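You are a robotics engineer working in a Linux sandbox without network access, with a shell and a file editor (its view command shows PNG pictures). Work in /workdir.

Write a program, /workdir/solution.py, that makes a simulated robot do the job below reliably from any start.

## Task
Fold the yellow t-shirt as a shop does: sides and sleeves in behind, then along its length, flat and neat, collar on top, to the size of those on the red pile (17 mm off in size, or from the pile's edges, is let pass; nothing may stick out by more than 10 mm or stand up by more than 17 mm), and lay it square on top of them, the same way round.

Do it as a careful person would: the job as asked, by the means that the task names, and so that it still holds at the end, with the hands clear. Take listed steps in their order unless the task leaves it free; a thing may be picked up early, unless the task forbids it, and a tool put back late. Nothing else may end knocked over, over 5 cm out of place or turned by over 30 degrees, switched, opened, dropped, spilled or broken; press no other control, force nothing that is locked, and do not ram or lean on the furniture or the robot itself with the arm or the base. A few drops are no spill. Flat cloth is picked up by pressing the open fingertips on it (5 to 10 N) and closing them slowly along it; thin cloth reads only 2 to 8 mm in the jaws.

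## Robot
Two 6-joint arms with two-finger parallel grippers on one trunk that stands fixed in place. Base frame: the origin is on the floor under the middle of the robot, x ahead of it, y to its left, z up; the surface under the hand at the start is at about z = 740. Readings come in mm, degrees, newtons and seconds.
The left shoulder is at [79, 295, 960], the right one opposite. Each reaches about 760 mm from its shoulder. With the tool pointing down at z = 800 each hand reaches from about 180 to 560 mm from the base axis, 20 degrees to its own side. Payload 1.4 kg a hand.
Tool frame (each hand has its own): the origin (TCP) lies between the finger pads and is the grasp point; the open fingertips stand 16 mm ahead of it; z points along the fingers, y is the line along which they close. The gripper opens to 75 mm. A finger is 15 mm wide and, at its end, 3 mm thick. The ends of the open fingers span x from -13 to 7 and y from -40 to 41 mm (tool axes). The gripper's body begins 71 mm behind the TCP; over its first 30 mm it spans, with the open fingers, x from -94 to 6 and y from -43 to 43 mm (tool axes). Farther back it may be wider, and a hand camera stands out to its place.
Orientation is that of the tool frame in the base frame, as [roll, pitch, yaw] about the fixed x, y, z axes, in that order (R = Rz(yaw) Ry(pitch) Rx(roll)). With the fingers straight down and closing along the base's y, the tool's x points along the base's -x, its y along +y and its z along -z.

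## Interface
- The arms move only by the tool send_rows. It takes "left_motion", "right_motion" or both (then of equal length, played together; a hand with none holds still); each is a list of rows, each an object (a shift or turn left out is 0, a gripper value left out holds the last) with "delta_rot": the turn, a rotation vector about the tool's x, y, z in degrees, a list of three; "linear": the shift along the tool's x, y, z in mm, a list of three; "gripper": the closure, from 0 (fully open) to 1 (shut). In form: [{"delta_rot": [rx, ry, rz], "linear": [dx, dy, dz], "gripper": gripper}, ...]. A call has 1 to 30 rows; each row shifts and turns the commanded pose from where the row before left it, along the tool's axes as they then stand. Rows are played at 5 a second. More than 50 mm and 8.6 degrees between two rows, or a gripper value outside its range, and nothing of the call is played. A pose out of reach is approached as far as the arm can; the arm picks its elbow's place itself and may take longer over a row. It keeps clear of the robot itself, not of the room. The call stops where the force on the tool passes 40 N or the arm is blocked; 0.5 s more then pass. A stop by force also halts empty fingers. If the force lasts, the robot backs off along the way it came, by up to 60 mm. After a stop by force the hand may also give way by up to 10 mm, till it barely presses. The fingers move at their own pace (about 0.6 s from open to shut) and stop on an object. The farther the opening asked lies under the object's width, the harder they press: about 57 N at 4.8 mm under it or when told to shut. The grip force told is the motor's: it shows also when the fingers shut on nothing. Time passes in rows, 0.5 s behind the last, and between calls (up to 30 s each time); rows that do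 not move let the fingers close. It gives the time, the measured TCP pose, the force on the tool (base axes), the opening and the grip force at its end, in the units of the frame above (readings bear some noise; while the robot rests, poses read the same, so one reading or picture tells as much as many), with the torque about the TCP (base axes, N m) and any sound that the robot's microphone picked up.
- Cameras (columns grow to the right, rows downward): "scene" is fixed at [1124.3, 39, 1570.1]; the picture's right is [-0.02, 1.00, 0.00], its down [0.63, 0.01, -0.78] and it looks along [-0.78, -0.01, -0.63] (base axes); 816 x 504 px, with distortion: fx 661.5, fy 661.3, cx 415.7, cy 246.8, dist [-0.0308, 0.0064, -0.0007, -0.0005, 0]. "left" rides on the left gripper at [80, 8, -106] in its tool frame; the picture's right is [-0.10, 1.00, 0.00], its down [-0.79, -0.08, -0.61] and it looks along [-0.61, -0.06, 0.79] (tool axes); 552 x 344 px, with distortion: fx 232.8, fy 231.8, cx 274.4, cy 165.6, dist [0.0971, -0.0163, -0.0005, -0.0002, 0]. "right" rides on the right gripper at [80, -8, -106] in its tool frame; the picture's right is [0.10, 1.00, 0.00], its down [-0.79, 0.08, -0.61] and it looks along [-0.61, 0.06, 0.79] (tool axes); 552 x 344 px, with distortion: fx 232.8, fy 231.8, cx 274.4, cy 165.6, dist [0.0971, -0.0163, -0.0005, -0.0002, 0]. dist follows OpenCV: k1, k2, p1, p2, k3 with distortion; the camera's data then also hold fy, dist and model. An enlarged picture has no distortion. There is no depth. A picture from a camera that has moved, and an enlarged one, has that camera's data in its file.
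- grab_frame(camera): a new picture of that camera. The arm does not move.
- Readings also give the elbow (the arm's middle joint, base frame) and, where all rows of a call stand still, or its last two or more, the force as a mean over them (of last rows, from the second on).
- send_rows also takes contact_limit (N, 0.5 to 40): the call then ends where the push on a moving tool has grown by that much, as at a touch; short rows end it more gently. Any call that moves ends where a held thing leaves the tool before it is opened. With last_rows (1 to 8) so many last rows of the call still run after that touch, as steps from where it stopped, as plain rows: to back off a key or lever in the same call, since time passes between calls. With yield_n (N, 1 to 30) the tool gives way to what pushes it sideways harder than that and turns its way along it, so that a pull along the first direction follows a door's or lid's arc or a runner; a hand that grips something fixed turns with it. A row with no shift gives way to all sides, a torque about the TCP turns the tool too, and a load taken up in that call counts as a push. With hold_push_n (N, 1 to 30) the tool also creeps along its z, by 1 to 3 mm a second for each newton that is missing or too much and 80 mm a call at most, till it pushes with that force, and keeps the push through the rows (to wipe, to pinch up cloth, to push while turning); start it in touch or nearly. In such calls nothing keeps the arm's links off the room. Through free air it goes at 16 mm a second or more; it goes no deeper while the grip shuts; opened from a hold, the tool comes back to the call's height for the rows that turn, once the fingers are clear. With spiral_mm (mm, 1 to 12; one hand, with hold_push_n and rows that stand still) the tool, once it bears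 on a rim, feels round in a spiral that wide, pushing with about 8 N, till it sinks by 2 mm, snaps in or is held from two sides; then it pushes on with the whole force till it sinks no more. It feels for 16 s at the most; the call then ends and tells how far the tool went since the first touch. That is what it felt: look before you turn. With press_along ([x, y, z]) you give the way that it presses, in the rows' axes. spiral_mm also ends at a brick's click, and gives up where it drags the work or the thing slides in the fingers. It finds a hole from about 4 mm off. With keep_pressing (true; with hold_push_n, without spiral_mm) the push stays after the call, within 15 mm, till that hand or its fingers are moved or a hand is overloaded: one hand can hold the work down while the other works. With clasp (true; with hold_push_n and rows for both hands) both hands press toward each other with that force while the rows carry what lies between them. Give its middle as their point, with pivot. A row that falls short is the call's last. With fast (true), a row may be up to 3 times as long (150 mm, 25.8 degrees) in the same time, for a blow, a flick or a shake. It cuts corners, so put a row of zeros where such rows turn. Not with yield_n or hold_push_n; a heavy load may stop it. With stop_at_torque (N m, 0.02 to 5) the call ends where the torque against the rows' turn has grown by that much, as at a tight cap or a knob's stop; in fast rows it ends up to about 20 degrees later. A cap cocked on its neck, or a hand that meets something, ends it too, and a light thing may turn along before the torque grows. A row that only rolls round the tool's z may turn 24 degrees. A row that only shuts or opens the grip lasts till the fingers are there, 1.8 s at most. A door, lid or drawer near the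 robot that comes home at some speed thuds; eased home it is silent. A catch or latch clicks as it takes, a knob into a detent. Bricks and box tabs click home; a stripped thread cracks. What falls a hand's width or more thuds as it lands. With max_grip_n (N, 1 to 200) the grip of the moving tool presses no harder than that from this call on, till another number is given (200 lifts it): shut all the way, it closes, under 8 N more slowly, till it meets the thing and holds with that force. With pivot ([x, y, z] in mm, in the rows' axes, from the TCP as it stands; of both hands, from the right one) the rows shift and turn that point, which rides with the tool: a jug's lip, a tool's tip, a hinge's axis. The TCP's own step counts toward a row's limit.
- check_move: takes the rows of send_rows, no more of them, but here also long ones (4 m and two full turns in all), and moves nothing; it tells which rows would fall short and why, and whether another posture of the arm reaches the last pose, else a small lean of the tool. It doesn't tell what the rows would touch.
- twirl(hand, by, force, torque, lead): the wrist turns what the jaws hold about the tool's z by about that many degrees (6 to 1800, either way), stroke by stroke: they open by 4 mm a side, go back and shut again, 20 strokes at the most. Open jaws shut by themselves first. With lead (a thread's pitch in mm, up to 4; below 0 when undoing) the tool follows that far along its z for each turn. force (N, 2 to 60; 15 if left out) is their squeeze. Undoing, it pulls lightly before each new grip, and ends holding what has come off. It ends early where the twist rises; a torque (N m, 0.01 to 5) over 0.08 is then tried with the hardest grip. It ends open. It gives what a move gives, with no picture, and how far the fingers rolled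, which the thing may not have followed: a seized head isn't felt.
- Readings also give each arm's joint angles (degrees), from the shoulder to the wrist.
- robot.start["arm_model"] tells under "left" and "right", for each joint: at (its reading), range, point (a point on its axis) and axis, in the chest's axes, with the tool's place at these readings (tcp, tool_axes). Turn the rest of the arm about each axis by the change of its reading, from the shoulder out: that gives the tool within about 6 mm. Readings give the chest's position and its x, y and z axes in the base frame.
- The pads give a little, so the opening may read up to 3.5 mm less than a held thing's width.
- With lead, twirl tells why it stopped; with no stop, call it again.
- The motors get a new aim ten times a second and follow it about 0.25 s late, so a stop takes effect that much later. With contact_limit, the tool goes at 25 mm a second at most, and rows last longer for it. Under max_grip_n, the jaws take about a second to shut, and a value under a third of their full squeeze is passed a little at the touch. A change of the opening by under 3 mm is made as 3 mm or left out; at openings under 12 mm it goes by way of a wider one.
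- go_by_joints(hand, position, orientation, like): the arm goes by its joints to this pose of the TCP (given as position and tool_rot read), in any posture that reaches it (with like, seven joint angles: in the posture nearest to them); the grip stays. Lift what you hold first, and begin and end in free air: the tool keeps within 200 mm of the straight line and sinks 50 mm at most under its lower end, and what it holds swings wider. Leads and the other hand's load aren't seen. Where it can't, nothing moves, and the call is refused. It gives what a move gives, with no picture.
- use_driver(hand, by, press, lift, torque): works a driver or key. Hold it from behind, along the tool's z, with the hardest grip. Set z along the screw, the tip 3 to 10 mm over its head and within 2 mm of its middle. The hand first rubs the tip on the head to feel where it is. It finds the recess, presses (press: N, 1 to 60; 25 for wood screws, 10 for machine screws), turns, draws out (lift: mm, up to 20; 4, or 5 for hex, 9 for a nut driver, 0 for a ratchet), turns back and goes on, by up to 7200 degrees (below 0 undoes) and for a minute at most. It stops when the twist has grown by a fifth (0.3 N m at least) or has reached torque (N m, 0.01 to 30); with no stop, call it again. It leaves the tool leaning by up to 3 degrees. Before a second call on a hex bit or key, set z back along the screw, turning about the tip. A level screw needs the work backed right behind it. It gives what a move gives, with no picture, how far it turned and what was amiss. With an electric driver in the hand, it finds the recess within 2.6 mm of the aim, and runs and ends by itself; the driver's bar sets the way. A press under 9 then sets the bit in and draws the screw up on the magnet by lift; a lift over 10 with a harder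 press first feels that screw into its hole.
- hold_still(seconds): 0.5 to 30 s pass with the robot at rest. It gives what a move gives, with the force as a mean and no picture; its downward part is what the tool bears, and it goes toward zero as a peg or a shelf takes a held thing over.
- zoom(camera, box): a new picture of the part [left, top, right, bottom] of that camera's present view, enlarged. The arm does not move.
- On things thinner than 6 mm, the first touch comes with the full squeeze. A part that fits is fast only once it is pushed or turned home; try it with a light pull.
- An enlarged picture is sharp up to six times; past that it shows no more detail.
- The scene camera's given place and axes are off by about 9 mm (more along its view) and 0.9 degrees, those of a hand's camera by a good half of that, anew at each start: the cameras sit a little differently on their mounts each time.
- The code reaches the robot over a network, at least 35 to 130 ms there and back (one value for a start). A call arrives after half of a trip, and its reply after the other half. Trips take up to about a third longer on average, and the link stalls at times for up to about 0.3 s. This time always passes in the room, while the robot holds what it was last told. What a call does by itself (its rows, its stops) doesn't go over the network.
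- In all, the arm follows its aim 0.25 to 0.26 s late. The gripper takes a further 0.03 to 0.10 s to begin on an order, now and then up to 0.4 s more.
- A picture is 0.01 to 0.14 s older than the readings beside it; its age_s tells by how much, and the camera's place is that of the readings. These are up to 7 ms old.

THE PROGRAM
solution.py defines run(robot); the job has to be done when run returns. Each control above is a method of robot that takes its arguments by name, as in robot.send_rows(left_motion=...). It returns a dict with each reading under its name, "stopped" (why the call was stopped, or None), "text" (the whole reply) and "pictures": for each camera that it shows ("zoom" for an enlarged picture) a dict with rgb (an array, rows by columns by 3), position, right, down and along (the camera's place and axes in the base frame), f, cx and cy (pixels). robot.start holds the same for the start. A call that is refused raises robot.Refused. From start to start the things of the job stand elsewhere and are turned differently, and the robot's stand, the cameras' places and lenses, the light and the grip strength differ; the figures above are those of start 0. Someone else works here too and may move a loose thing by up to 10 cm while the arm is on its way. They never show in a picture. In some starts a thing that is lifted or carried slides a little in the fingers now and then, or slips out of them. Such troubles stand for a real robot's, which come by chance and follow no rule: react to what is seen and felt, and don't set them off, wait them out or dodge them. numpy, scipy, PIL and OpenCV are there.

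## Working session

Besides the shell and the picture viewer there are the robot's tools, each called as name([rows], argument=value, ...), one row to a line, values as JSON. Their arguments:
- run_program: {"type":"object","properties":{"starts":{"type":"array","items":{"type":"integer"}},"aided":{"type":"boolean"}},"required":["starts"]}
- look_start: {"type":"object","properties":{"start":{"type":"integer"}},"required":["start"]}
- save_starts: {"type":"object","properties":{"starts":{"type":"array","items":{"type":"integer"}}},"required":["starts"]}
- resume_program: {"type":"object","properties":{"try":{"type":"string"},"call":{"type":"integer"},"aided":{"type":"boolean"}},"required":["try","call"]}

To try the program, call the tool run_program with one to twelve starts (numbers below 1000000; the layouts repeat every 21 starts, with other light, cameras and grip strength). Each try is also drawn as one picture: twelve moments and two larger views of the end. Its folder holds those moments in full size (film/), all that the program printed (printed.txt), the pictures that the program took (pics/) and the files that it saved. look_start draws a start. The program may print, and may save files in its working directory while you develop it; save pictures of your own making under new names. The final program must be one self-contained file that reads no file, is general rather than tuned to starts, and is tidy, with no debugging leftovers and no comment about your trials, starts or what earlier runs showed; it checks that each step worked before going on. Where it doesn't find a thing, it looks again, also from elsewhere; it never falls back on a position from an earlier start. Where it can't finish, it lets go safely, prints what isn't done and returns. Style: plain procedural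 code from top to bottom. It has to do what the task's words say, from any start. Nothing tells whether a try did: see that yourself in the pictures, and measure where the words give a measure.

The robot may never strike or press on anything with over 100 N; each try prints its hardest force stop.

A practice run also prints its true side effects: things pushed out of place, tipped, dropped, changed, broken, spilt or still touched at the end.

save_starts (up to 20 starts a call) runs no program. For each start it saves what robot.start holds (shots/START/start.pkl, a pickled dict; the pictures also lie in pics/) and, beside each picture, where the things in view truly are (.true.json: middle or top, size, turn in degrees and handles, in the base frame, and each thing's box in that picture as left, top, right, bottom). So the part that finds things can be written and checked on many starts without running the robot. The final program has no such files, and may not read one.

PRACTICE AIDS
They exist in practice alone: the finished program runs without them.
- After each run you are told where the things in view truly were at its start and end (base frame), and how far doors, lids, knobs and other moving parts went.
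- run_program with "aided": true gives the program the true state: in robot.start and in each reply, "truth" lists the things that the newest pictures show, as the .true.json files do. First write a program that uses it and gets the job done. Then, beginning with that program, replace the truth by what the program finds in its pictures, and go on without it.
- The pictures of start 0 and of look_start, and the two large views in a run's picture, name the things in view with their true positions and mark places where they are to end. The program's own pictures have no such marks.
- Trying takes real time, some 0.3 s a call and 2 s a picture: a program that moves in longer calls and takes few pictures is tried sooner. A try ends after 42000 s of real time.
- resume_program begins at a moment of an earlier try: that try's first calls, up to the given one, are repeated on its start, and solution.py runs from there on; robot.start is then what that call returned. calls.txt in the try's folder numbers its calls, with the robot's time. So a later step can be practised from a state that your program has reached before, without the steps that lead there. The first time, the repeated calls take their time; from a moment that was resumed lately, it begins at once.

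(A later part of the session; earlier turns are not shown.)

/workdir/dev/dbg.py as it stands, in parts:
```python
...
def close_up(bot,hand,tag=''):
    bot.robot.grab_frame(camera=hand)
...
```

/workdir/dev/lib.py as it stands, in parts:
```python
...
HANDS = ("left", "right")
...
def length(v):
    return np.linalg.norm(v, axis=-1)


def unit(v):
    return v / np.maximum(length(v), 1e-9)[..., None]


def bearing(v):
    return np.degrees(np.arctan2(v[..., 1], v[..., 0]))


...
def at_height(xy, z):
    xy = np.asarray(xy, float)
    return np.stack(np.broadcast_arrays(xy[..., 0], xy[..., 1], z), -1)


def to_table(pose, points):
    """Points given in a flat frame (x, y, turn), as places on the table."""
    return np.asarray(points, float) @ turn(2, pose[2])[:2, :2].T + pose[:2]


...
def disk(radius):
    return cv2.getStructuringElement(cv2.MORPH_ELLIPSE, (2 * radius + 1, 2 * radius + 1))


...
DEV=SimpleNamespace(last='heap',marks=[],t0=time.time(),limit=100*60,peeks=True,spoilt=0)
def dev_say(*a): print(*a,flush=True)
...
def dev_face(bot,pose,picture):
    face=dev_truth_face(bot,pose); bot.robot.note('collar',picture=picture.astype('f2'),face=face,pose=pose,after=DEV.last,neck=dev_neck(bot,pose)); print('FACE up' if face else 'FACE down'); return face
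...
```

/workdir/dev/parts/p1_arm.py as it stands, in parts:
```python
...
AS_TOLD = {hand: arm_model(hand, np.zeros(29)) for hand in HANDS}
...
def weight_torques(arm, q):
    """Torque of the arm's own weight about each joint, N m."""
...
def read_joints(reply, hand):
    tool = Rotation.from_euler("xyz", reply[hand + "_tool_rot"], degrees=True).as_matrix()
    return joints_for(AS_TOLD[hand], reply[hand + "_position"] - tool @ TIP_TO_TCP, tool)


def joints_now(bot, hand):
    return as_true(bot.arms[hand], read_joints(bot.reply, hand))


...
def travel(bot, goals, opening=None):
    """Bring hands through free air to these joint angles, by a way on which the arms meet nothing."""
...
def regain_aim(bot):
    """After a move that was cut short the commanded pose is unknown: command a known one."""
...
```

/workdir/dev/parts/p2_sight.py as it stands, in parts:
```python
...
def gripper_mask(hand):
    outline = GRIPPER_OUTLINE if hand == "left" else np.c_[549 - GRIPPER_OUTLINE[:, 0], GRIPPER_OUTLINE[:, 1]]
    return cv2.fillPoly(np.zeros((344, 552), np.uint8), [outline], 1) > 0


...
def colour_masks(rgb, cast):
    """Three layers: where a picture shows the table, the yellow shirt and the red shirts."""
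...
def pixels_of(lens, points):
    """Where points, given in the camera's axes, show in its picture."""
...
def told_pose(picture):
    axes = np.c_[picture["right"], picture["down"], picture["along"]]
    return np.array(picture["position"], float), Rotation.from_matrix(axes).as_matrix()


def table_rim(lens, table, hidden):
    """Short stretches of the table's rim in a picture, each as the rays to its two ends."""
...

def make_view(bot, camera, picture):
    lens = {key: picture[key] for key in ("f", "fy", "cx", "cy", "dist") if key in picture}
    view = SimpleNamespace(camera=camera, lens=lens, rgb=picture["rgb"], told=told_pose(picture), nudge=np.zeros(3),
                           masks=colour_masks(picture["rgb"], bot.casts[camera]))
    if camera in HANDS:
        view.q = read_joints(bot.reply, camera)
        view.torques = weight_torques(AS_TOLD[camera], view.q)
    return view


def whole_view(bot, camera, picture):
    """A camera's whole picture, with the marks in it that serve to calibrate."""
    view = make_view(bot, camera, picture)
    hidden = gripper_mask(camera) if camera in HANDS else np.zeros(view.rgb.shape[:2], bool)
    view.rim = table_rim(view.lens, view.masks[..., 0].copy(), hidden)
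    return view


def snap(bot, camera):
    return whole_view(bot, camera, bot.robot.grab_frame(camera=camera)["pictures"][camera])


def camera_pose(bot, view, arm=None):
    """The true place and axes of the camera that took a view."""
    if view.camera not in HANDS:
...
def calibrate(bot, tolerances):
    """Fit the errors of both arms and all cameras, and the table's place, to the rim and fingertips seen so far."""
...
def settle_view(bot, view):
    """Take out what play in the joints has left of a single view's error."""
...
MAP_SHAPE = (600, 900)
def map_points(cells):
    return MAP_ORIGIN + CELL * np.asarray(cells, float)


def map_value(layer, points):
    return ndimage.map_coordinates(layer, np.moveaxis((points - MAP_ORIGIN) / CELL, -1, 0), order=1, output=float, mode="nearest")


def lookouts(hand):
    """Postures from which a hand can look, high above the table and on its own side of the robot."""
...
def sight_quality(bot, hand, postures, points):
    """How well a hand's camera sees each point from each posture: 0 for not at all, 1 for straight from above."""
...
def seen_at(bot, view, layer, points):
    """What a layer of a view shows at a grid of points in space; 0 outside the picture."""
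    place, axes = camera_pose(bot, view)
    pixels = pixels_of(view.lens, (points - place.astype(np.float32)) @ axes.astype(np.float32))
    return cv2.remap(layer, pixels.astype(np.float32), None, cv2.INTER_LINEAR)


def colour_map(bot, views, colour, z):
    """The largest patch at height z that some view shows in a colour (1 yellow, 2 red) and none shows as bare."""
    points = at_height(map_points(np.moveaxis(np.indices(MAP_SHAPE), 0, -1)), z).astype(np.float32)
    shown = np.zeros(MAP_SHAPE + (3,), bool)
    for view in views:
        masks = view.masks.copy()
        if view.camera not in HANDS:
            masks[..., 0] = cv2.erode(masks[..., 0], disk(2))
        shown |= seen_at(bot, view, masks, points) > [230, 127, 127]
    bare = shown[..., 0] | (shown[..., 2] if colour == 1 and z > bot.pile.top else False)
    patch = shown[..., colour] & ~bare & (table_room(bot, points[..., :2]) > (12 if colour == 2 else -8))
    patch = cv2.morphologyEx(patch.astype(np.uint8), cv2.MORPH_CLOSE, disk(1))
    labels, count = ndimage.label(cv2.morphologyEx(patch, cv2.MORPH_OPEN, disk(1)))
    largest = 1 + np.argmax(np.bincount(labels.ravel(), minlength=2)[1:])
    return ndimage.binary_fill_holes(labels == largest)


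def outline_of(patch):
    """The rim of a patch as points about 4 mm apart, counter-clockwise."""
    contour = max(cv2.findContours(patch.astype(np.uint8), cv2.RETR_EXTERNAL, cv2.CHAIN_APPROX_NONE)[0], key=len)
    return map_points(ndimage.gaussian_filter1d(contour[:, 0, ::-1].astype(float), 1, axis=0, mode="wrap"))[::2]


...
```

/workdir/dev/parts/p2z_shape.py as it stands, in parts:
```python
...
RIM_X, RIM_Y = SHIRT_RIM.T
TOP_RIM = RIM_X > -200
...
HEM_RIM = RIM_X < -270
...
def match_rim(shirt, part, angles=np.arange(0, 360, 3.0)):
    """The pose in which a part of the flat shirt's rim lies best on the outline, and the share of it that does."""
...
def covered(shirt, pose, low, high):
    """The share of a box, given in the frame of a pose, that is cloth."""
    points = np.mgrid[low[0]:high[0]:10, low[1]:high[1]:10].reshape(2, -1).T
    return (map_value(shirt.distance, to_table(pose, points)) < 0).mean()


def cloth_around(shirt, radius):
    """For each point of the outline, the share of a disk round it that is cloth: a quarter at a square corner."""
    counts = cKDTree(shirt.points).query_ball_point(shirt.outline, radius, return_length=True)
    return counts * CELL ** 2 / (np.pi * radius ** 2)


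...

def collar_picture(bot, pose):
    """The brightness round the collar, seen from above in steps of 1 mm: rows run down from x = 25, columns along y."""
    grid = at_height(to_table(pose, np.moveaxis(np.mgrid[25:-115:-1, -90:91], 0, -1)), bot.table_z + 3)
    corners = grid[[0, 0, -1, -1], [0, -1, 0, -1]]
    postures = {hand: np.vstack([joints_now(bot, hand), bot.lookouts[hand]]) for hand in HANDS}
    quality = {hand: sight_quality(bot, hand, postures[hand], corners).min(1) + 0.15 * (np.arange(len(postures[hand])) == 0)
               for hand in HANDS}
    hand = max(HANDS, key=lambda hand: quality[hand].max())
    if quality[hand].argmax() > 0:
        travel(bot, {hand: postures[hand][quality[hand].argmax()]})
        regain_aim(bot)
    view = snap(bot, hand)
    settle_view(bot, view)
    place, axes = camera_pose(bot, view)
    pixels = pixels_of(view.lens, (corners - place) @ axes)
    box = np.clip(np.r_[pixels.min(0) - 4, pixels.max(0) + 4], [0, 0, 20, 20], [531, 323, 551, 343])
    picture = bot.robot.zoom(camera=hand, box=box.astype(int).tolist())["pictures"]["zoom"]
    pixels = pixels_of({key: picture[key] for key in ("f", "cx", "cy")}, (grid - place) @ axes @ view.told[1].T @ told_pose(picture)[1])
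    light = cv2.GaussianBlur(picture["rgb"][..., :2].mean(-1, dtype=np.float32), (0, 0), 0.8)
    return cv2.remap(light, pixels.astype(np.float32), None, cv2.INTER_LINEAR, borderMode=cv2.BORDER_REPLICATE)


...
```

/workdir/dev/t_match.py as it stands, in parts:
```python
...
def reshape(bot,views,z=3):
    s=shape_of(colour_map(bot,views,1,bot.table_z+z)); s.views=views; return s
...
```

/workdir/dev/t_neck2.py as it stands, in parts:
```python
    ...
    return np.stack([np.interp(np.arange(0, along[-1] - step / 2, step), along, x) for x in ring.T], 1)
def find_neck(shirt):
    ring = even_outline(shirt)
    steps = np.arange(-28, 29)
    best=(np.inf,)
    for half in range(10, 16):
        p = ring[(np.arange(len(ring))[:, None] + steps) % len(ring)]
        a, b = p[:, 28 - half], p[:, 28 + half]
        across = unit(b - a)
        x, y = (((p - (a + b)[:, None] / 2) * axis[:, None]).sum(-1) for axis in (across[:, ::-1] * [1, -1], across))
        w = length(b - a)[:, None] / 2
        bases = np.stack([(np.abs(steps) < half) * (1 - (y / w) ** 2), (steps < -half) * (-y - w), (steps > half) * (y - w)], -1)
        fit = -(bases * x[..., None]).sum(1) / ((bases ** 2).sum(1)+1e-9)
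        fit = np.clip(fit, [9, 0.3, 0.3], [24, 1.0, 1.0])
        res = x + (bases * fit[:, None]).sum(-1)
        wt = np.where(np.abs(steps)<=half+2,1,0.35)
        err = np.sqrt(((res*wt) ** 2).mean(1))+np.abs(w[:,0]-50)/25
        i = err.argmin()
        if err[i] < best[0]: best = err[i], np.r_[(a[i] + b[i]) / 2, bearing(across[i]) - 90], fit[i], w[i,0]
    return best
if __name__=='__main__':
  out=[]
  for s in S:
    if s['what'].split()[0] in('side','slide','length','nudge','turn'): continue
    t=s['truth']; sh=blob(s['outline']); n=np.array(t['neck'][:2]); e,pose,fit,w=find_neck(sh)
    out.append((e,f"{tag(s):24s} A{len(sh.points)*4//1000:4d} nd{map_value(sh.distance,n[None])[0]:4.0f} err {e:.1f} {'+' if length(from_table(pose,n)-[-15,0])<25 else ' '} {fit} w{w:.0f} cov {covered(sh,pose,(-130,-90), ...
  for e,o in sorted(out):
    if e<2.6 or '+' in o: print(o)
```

View /workdir/view/a.png

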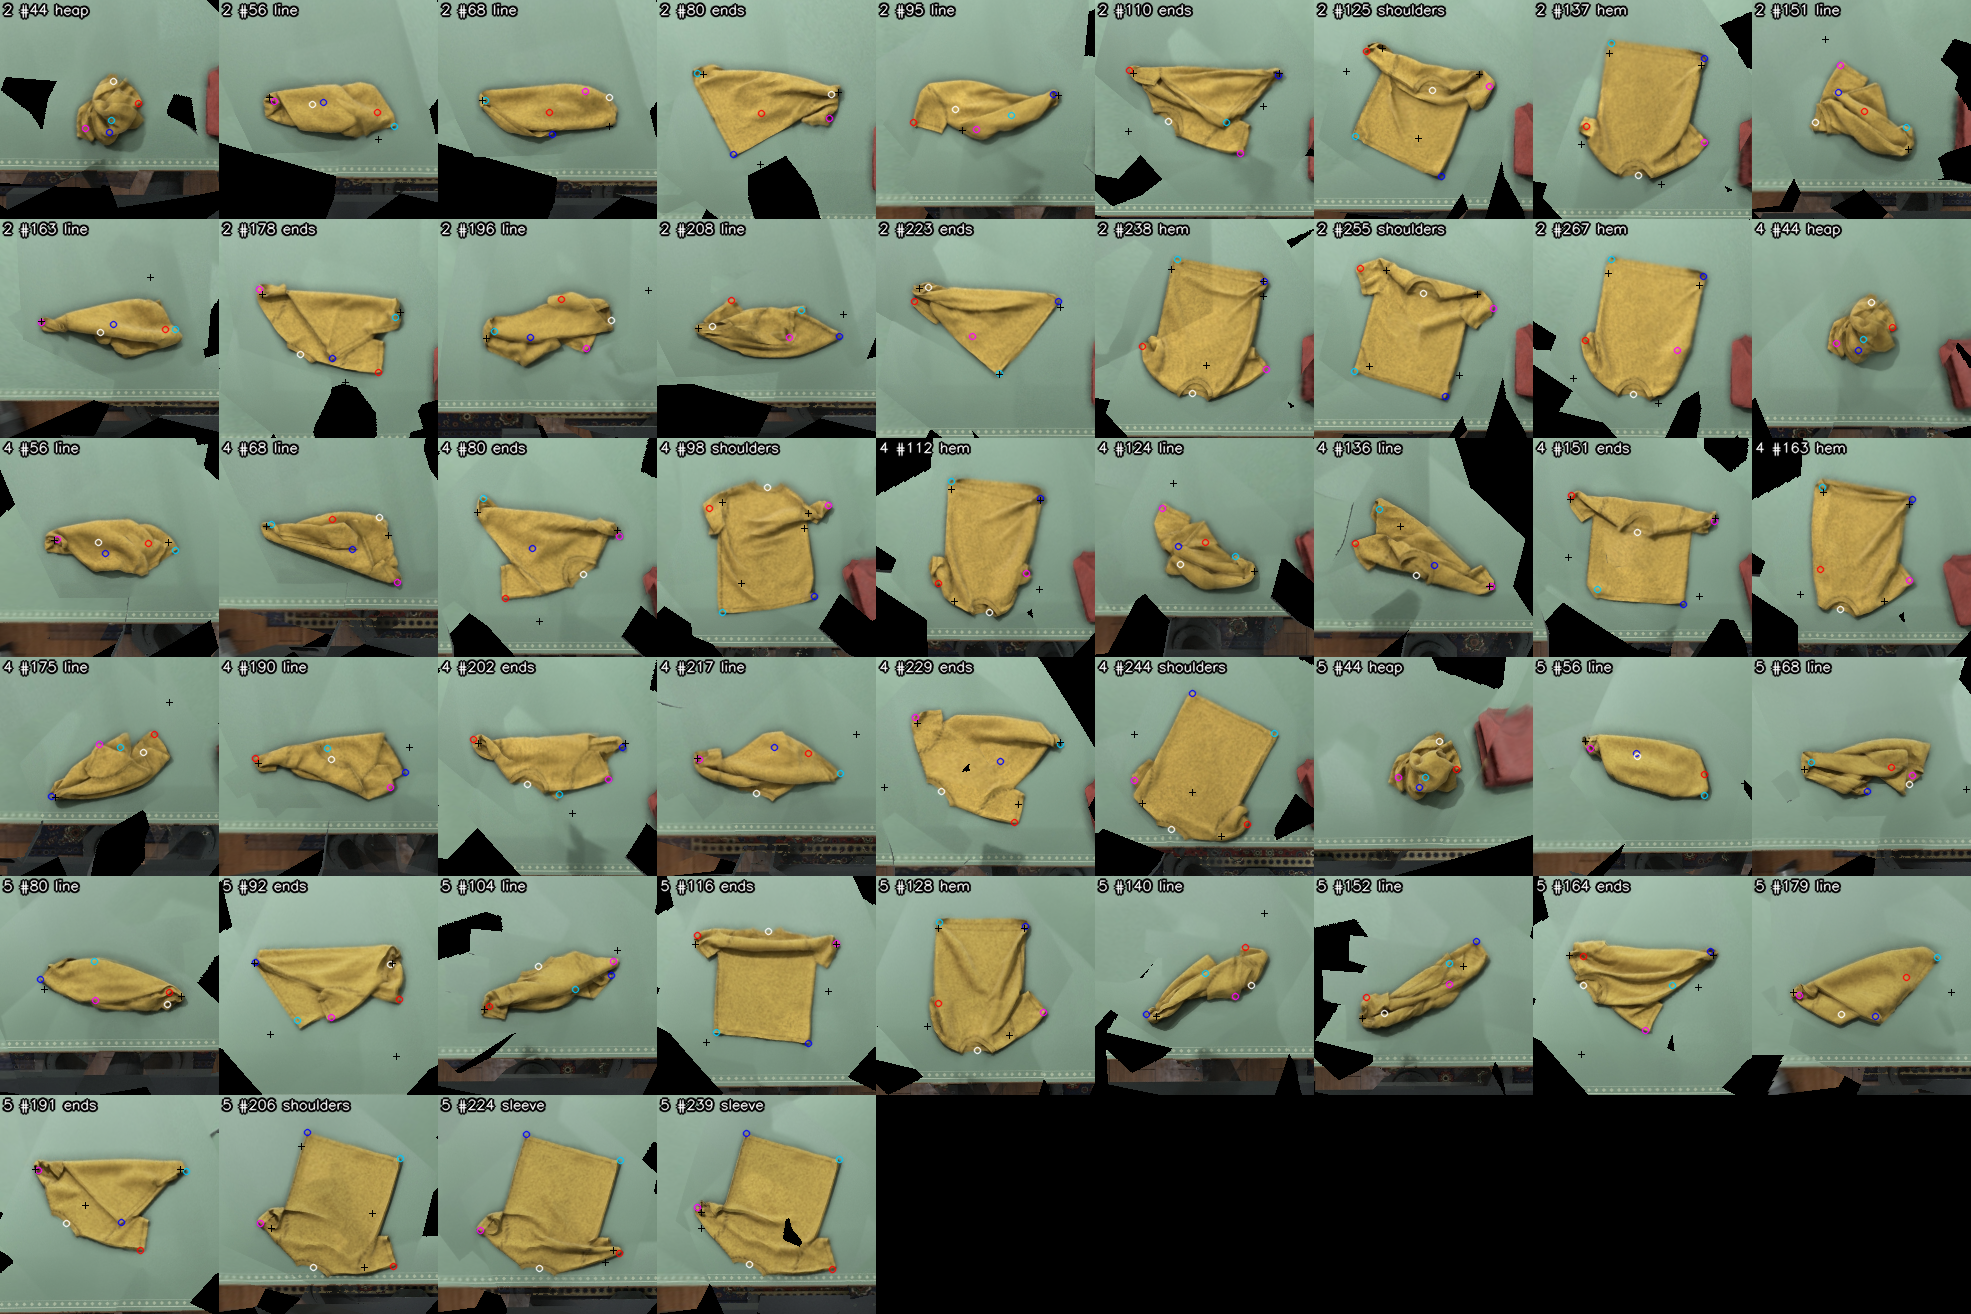

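```bash
cd /workdir/dev; cp -r parts parts_old3; python3 - <<'EOF'
import re
def sub(f,a,b):
    s=open(f).read(); assert s.count(a)==1,(f,a,s.count(a)); open(f,'w').write(s.replace(a,b))
f='parts/p2_sight.py'
sub(f,'''def make_view(bot, camera, picture):
    lens = {key: picture[key] for key in ("f", "fy", "cx", "cy", "dist") if key in picture}
    view = SimpleNamespace(camera=camera, lens=lens, rgb=picture["rgb"], told=told_pose(picture), nudge=np.zeros(3),
                           masks=colour_masks(picture["rgb"], bot.casts[camera]))
    if camera in HANDS:
        view.q = read_joints(bot.reply, camera)
        view.torques = weight_torques(AS_TOLD[camera], view.q)
    return view


def whole_view(bot, camera, picture):
    """A camera's whole picture, with the marks in it that serve to calibrate."""
    view = make_view(bot, camera, picture)
    hidden = gripper_mask(camera) if camera in HANDS else np.zeros(view.rgb.shape[:2], bool)
    view.rim = table_rim(view.lens, view.masks[..., 0].copy(), hidden)
    return view
''','''def whole_view(bot, camera, picture):
    """A camera's whole picture, with its colours sorted and the marks in it that serve to calibrate."""
    lens = {key: picture[key] for key in ("f", "fy", "cx", "cy", "dist") if key in picture}
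    view = SimpleNamespace(camera=camera, lens=lens, rgb=picture["rgb"], told=told_pose(picture), nudge=np.zeros(3),
                           masks=colour_masks(picture["rgb"], bot.casts[camera]))
    hidden = np.zeros(view.rgb.shape[:2], bool)
    if camera in HANDS:
        hidden = gripper_mask(camera)
        view.q = read_joints(bot.reply, camera)
        view.torques = weight_torques(AS_TOLD[camera], view.q)
    view.rim = table_rim(view.lens, view.masks[..., 0].copy(), hidden)
    view.masks[hidden] = 0
    return view
''')
sub(f,'''    """The largest patch at height z that some view shows in a colour (1 yellow, 2 red) and none shows as bare."""
    points = at_height(map_points(np.moveaxis(np.indices(MAP_SHAPE), 0, -1)), z).astype(np.float32)
    shown = np.zeros(MAP_SHAPE + (3,), bool)
    for view in views:
        masks = view.masks.copy()
        if view.camera not in HANDS:
            masks[..., 0] = cv2.erode(masks[..., 0], disk(2))
        shown |= seen_at(bot, view, masks, points) > [230, 127, 127]
''','''    """The largest patch at height z that some view shows in a colour (1 yellow, 2 red) and none shows as bare.

    The far scene camera counts only where the hands' cameras show nothing.
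    """
    points = at_height(map_points(np.moveaxis(np.indices(MAP_SHAPE), 0, -1)), z).astype(np.float32)
    near, far = np.zeros((2,) + MAP_SHAPE + (3,), bool)
    for view in views:
        shown = near if view.camera in HANDS else far
        shown |= seen_at(bot, view, view.masks, points) > [230, 127, 127]
    shown = np.where(cv2.morphologyEx(near.any(-1).astype(np.uint8), cv2.MORPH_CLOSE, disk(12))[..., None], near, far)
''')
sub(f,'''    """The rim of a patch as points about 4 mm apart, counter-clockwise."""
    contour = max(cv2.findContours(patch.astype(np.uint8), cv2.RETR_EXTERNAL, cv2.CHAIN_APPROX_NONE)[0], key=len)
    return map_points(ndimage.gaussian_filter1d(contour[:, 0, ::-1].astype(float), 1, axis=0, mode="wrap"))[::2]
''','''    """The rim of a patch as points 4 mm apart, counter-clockwise."""
    contour = max(cv2.findContours(patch.astype(np.uint8), cv2.RETR_EXTERNAL, cv2.CHAIN_APPROX_NONE)[0], key=len)
    ring = map_points(ndimage.gaussian_filter1d(contour[:, 0, ::-1].astype(float), 1.3, axis=0, mode="wrap"))
    along = np.r_[0, np.cumsum(length(np.diff(ring, axis=0)))]
    return np.stack([np.interp(np.arange(0, along[-1], 4.0), along, x) for x in ring.T], 1)
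''')
f='parts/p2z_shape.py'
sub(f,'''def cloth_around(''','''def find_neck(shirt):
    """The stretch of the outline that is most like a notch between two sloping shoulders: its misfit and the shirt's pose by it."""
    steps = np.arange(-28, 29)
    stretches = shirt.outline[(np.arange(len(shirt.outline))[:, None] + steps) % len(shirt.outline)]
    found = []
    for half in range(10, 16):
        right, left = stretches[:, 28 - half], stretches[:, 28 + half]
        across, width = unit(left - right), length(left - right)[:, None] / 2
        x, y = (((stretches - (left + right)[:, None] / 2) * axis[:, None]).sum(-1) for axis in (across[:, ::-1] * [1, -1], across))
        shapes = np.stack([(np.abs(steps) < half) * (1 - (y / width) ** 2), (steps < -half) * (-y - width), (steps > half) * (y - width)], -1)
        sizes = np.clip(-(shapes * x[..., None]).sum(1) / ((shapes ** 2).sum(1) + 1e-9), [9, 0.3, 0.3], [24, 1, 1])
        misses = (x + (shapes * sizes[:, None]).sum(-1)) * np.where(np.abs(steps) <= half + 2, 1, 0.35)
        misfit = np.sqrt((misses ** 2).mean(1)) + np.abs(width[:, 0] - 50) / 25
        best = misfit.argmin()
        found.append((misfit[best], np.r_[(left[best] + right[best]) / 2, bearing(across[best]) - 90]))
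    return min(found, key=lambda neck: neck[0])


def find_yoke(shirt, expected):
    """The shirt's pose by its neck and shoulders, or None; less is asked of them near a place where they are expected."""
    misfit, pose = find_neck(shirt)
    dev_say("neck? %.2f" % misfit, pose)  #DEV
    if misfit > (2.6 if expected is not None and length(pose[:2] - expected) < 90 else 1.65):
        pose, share = max((match_rim(shirt, TOP_RIM & (side * RIM_Y > -90)) for side in (1, -1)), key=lambda match: match[1])
        dev_say("one side? %.2f" % share, pose)  #DEV
        if share < 0.66:
            return None
    return pose if covered(shirt, pose, (-130, -90), (-45, 90)) > 0.85 else None


def find_hem(shirt):
    """The shirt's pose by its hem with both sides, or else with one; None if the outline shows neither."""
    pose, share = match_rim(shirt, HEM_RIM)
    dev_say("hem? %.2f" % share, pose)  #DEV
    if share > 0.7:
        return pose
    pose, share = max((match_rim(shirt, (RIM_X < -425) | ((RIM_X < -300) & (side * RIM_Y > 0))) for side in (1, -1)),
                      key=lambda match: match[1])
    dev_say("hem, one side? %.2f" % share, pose)  #DEV
    return pose if share > 0.83 else None


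def cloth_around(''')
s=open(f).read(); i=s.index('def collar_picture')
s=s[:i]+'''def close_up(bot, grid):
    """The brightness of a grid of points in space, from an enlarged picture by the hand that sees them best."""
    samples = grid[::14, ::15].reshape(-1, 3)
    postures = {hand: np.vstack([joints_now(bot, hand), bot.lookouts[hand]]) for hand in HANDS}
    quality = {hand: sight_quality(bot, hand, postures[hand], samples).min(1) + 0.15 * (np.arange(len(postures[hand])) == 0)
               for hand in HANDS}
    hand = max(HANDS, key=lambda hand: quality[hand].max())
    if quality[hand].argmax() > 0:
        travel(bot, {hand: postures[hand][quality[hand].argmax()]})
        regain_aim(bot)
    view = snap(bot, hand)
    settle_view(bot, view)
    place, axes = camera_pose(bot, view)
    pixels = pixels_of(view.lens, (samples - place) @ axes)
    box = np.clip(np.r_[pixels.min(0) - 4, pixels.max(0) + 4], [0, 0, 20, 20], [531, 323, 551, 343])
    picture = bot.robot.zoom(camera=hand, box=box.astype(int).tolist())["pictures"]["zoom"]
    pixels = pixels_of({key: picture[key] for key in ("f", "cx", "cy")}, (grid - place) @ axes @ view.told[1].T @ told_pose(picture)[1])
    light = cv2.GaussianBlur(picture["rgb"][..., :2].mean(-1, dtype=np.float32), (0, 0), 0.8)
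    return cv2.remap(light, pixels.astype(np.float32), None, cv2.INTER_LINEAR, borderMode=cv2.BORDER_REPLICATE)


def shows_front(bot, shirt, pose):
    """Whether the front of the shirt is on top: its deep neckline shows as two dark arcs well inside the outline."""
    grid = to_table(pose, np.moveaxis(np.mgrid[25:-116:-1, -90:91], 0, -1))
    picture = close_up(bot, at_height(grid, bot.table_z + 3))
    level = np.log(cv2.GaussianBlur(picture, (0, 0), 0.8) + 4)
    seams = np.minimum(cv2.morphologyEx(level, cv2.MORPH_BLACKHAT, disk(4)), 0.15) * (map_value(shirt.distance, grid) < -19)
    depth, bend, middle, y = np.meshgrid(np.arange(45, 90.0), np.arange(0.008, 0.02, 0.002), np.arange(-15, 16, 3), np.arange(-30, 31, 2))
    arcs = [ndimage.map_coordinates(seams, [25 + depth - inner - tighter * bend * y ** 2, 90 + middle + y], order=1).mean(-1)
            for inner, tighter in ((0, 1), (13, 1.25))]
    dev_face(bot, pose, picture, np.minimum(*arcs).max())  #DEV
    return np.minimum(*arcs).max() > 0.042
'''
open(f,'w').write(s)
EOF
cat t_neck.py | head -40; cat dbg.py
```

```text
from sets import *
from multiprocessing import Pool
S=getset('016')
top=RIM_X>-200
PARTS={'neck':(RIM_X>-30),'yoke':YOKE_RIM,'L':top&(RIM_Y>-90),'R':top&(RIM_Y<90),'top':top,'hem':HEM_RIM,'hemL':(RIM_X<-425)|(RIM_X<-300)&(RIM_Y>0),'hemR':(RIM_X<-425)|(RIM_X<-300)&(RIM_Y<0)}
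def one(s):
    sh=blob(s['outline']); r={}
    if len(sh.points)*4<58000: return None
    for k,p in PARTS.items():
        pose,share=match_rim(sh,p); r[k]=(pose,share)
    return r
if __name__=='__main__':
    with Pool(2) as p: R=p.map(one,S)
    pickle.dump(R,open('neckR.pkl','wb'))
    for s,r in zip(S,R):
        if r is None or s['what'].split()[0] in('side','slide','length','nudge','turn'): continue
        t=s['truth']; sh=blob(s['outline']); n=np.array(t['neck'][:2]); hc=np.array(t['own_corners'])[:2,:2]
        o=f"{tag(s):24s} A{len(sh.points)*4//1000:4d} nd{map_value(sh.distance,n[None])[0]:4.0f} "
        for k,(pose,share) in r.items():
            if 'hem' in k: c=to_table(pose,mirrored(HEM_CORNER)); ok=min(length(c-hc).max(),length(c[::-1]-hc).max())<40
            else: ok=length(from_table(pose,n)-[-15,0])<25
            o+=f" {k}{'+' if ok else ' '}{share*100:.0f}"
        print(o)
"""Development helpers: top-down pictures and replay of logged runs."""
import sys; sys.path.insert(0,'/workdir/dev')
from lib import *
from rec import *
from sheet import sheet
np.set_printoptions(precision=1,suppress=True,linewidth=220)
def top_grid(centre,size,res):
    g=np.mgrid[size/2:-size/2:-res,size/2:-size/2:-res]
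    return np.moveaxis(g,0,-1)+centre
def top_px(p,centre,size,res): return np.round(((size/2-(np.asarray(p)[...,:2]-centre))/res)[...,::-1]).astype(np.int32)
def top_view(bot,views,centre,size=800,res=1.5,z=None):
    P=at_height(top_grid(centre,size,res),z or bot.table_z+4).astype('f4'); acc=0; W=1e-12
    for v in views:
        C,A=camera_pose(bot,v); d=P-C
        ok=np.ones(v.rgb.shape[:2],'u1')
        if v.camera in HANDS and 'dist' in v.lens: ok[gripper_mask(v.camera)]=0
        ok=np.pad(ok[1:-1,1:-1],1); known=cv2.morphologyEx(v.masks.max(2),cv2.MORPH_CLOSE,disk(4))>0
        w=np.minimum(cv2.distanceTransform(ok*known,cv2.DIST_L2,3)/10,1)**3+1e-6*ok
        w=seen_at(bot,v,w.astype('f4'),P)*(-d[...,2]/length(d))**16
        im=v.rgb.astype('f4')*np.exp([bot.casts[v.camera][0],0,bot.casts[v.camera][1]]).astype('f4')
        g=v.masks[...,0]>0
        if g.sum()>500: im*=160/np.median(im[...,1][g])
        acc=acc+seen_at(bot,v,im,P)*w[...,None]; W=W+w
    return np.clip(acc/W[...,None],0,255).astype('u1')
def things(robot,name): return [t for t in robot.truth if name in t['name']]
class Replay:
    """Answers calls from a log, in order."""
    Refused=RuntimeError
    def __init__(s,run):
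        s.L=[e for e in load('/workdir/runs/'+run) if not e[1].startswith('note')]; s.i=0; s.start=s._get()
    def _get(s):
        d=dict(s.L[s.i][3]); s.i+=1; d['pictures']={c:dec(p) for c,p in d['pictures'].items()}
        if d.get('truth'): s.truth=d['truth']
        return d
    def note(s,*a,**k): pass
    def __getattr__(s,name):
        def call(**k):
            assert s.L[s.i][1]==name,(s.i,s.L[s.i][1],name)
            return s._get()
        return call
def slim(bot):
    return {k:v for k,v in vars(bot).items() if k in('errors','arms','scene_errors','table','table_z','pile','mounts','casts','fingertips')}|{'lenses':{h:{k:v for k,v in l.items() if k!='rgb'} for h,l in bot.lenses.items()}}
def pack(views): return [{k:(cv2.imencode('.png',x,[cv2.IMWRITE_PNG_COMPRESSION,1])[1] if k=='rgb' else x) for k,x in vars(v).items() if k!='masks'} for v in views]
def unpack(k):
    bot=SimpleNamespace(**k['bot']); views=[]
    for d in k['views']:
        v=SimpleNamespace(**d); v.rgb=cv2.imdecode(v.rgb,1); v.masks=colour_masks(v.rgb,bot.casts[v.camera]); views.append(v)
    return bot,views
def notes(run,name): return [(e[0],e[2]) for e in load('/workdir/runs/'+run) if e[1]=='note:'+name]
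def start_no():
    import os; return int(os.getcwd().split('start')[-1].split('_')[0])
def keep(robot,bot,name,shirt,**k):
    robot.note('look',what=name,bot=slim(bot),views=[{a:b for a,b in vars(v).items() if a not in('masks','rgb')} for v in shirt.views],outline=shirt.outline,truth=robot.truth,**k)
    y=things(robot,'yellow')
    print('LOOK',name,'area',len(shirt.points)*4,y[0] if y else None,flush=True)
def looks(run):
    """(name,bot,views,note) for each kept look; pictures are matched by camera place."""
    L=load('/workdir/runs/'+run); pics={}; out=[]
    for n,name,k,d in L:
        for c,p in d.get('pictures',{}).items(): pics[c,tuple(np.array(p['position'],float))]=p
        if name=='note:look':
            bot=SimpleNamespace(**k['bot']); views=[]
            for x in k['views']:
                v=SimpleNamespace(**x); v.rgb=dec(pics.get((v.camera,tuple(v.told[0]))))['rgb']; v.masks=colour_masks(v.rgb,bot.casts[v.camera]); views.append(v)
            out.append((k['what'],bot,views,dict(k,n=n)))
    return out
def resumed(robot,run,what):
    """The bot as it was kept in an earlier run, with a known aim."""
    k=[e[2] for e in load('/workdir/runs/'+run) if e[1]=='note:look' and (e[2]['what']==what or e[0]==what)][-1]
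    bot=SimpleNamespace(**k['bot'],robot=robot,reply=robot.start,views=[None]*50,aim_lost=set(HANDS),lookouts={h:lookouts(h) for h in HANDS})
    if 'left_position' not in bot.reply: bot.reply=robot.hold_still(seconds=0.5)
    bot.aim={h:read_joints(bot.reply,h) for h in HANDS}; regain_aim(bot)
    return bot,k
def variant():
    import os
    for i in range(100):
        try: os.mkdir(f'/tmp/variant/{i}'); return i
        except FileExistsError: pass
def guarded(f):
    def run(robot):
        import traceback
        try: f(Rec(robot))
        except Exception: traceback.print_exc(file=sys.stdout)
        print('cpu',time.process_time(),time.strftime('%H:%M:%S')); print(' '*3000)
    return run
def close_up(bot,hand,tag=''):
    bot.robot.grab_frame(camera=hand)
def peek(bot,point,half=110,camera='scene',tag=''):
    """A zoomed picture round a point."""
    v=SimpleNamespace(camera=camera,nudge=np.zeros(3))
    if camera=='scene':
        if not hasattr(bot,'scene_pic'): bot.scene_pic=bot.robot.grab_frame(camera='scene')['pictures']['scene']
        v.told=told_pose(bot.scene_pic); lens=bot.scene_pic; W,H=816,504
    else:
        v.q=read_joints(bot.reply,camera); v.torques=weight_torques(AS_TOLD[camera],v.q); lens=bot.lenses[camera]; W,H=552,344
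    C,A=camera_pose(bot,v); p=np.r_[point[:2],point[2] if len(point)>2 else bot.table_z+15]
    c=pixels_of(lens,(p-C)@A); r=lens['f']*half/length(p-C)*np.array([1,H/W]); c=np.clip(c,r,[W,H]-r)
    try: bot.robot.zoom(camera=camera,box=np.clip(np.r_[c-r,c+r],0,[W,H,W,H]).astype(int).tolist()); bot.robot.note('peek',tag=tag)
    except Exception as e: print('peek',e)
def look(bot,name,near,height=3,**k):
    s=find_shirt(bot,near,height); keep(bot.robot,bot,name,s,**k); return s
```

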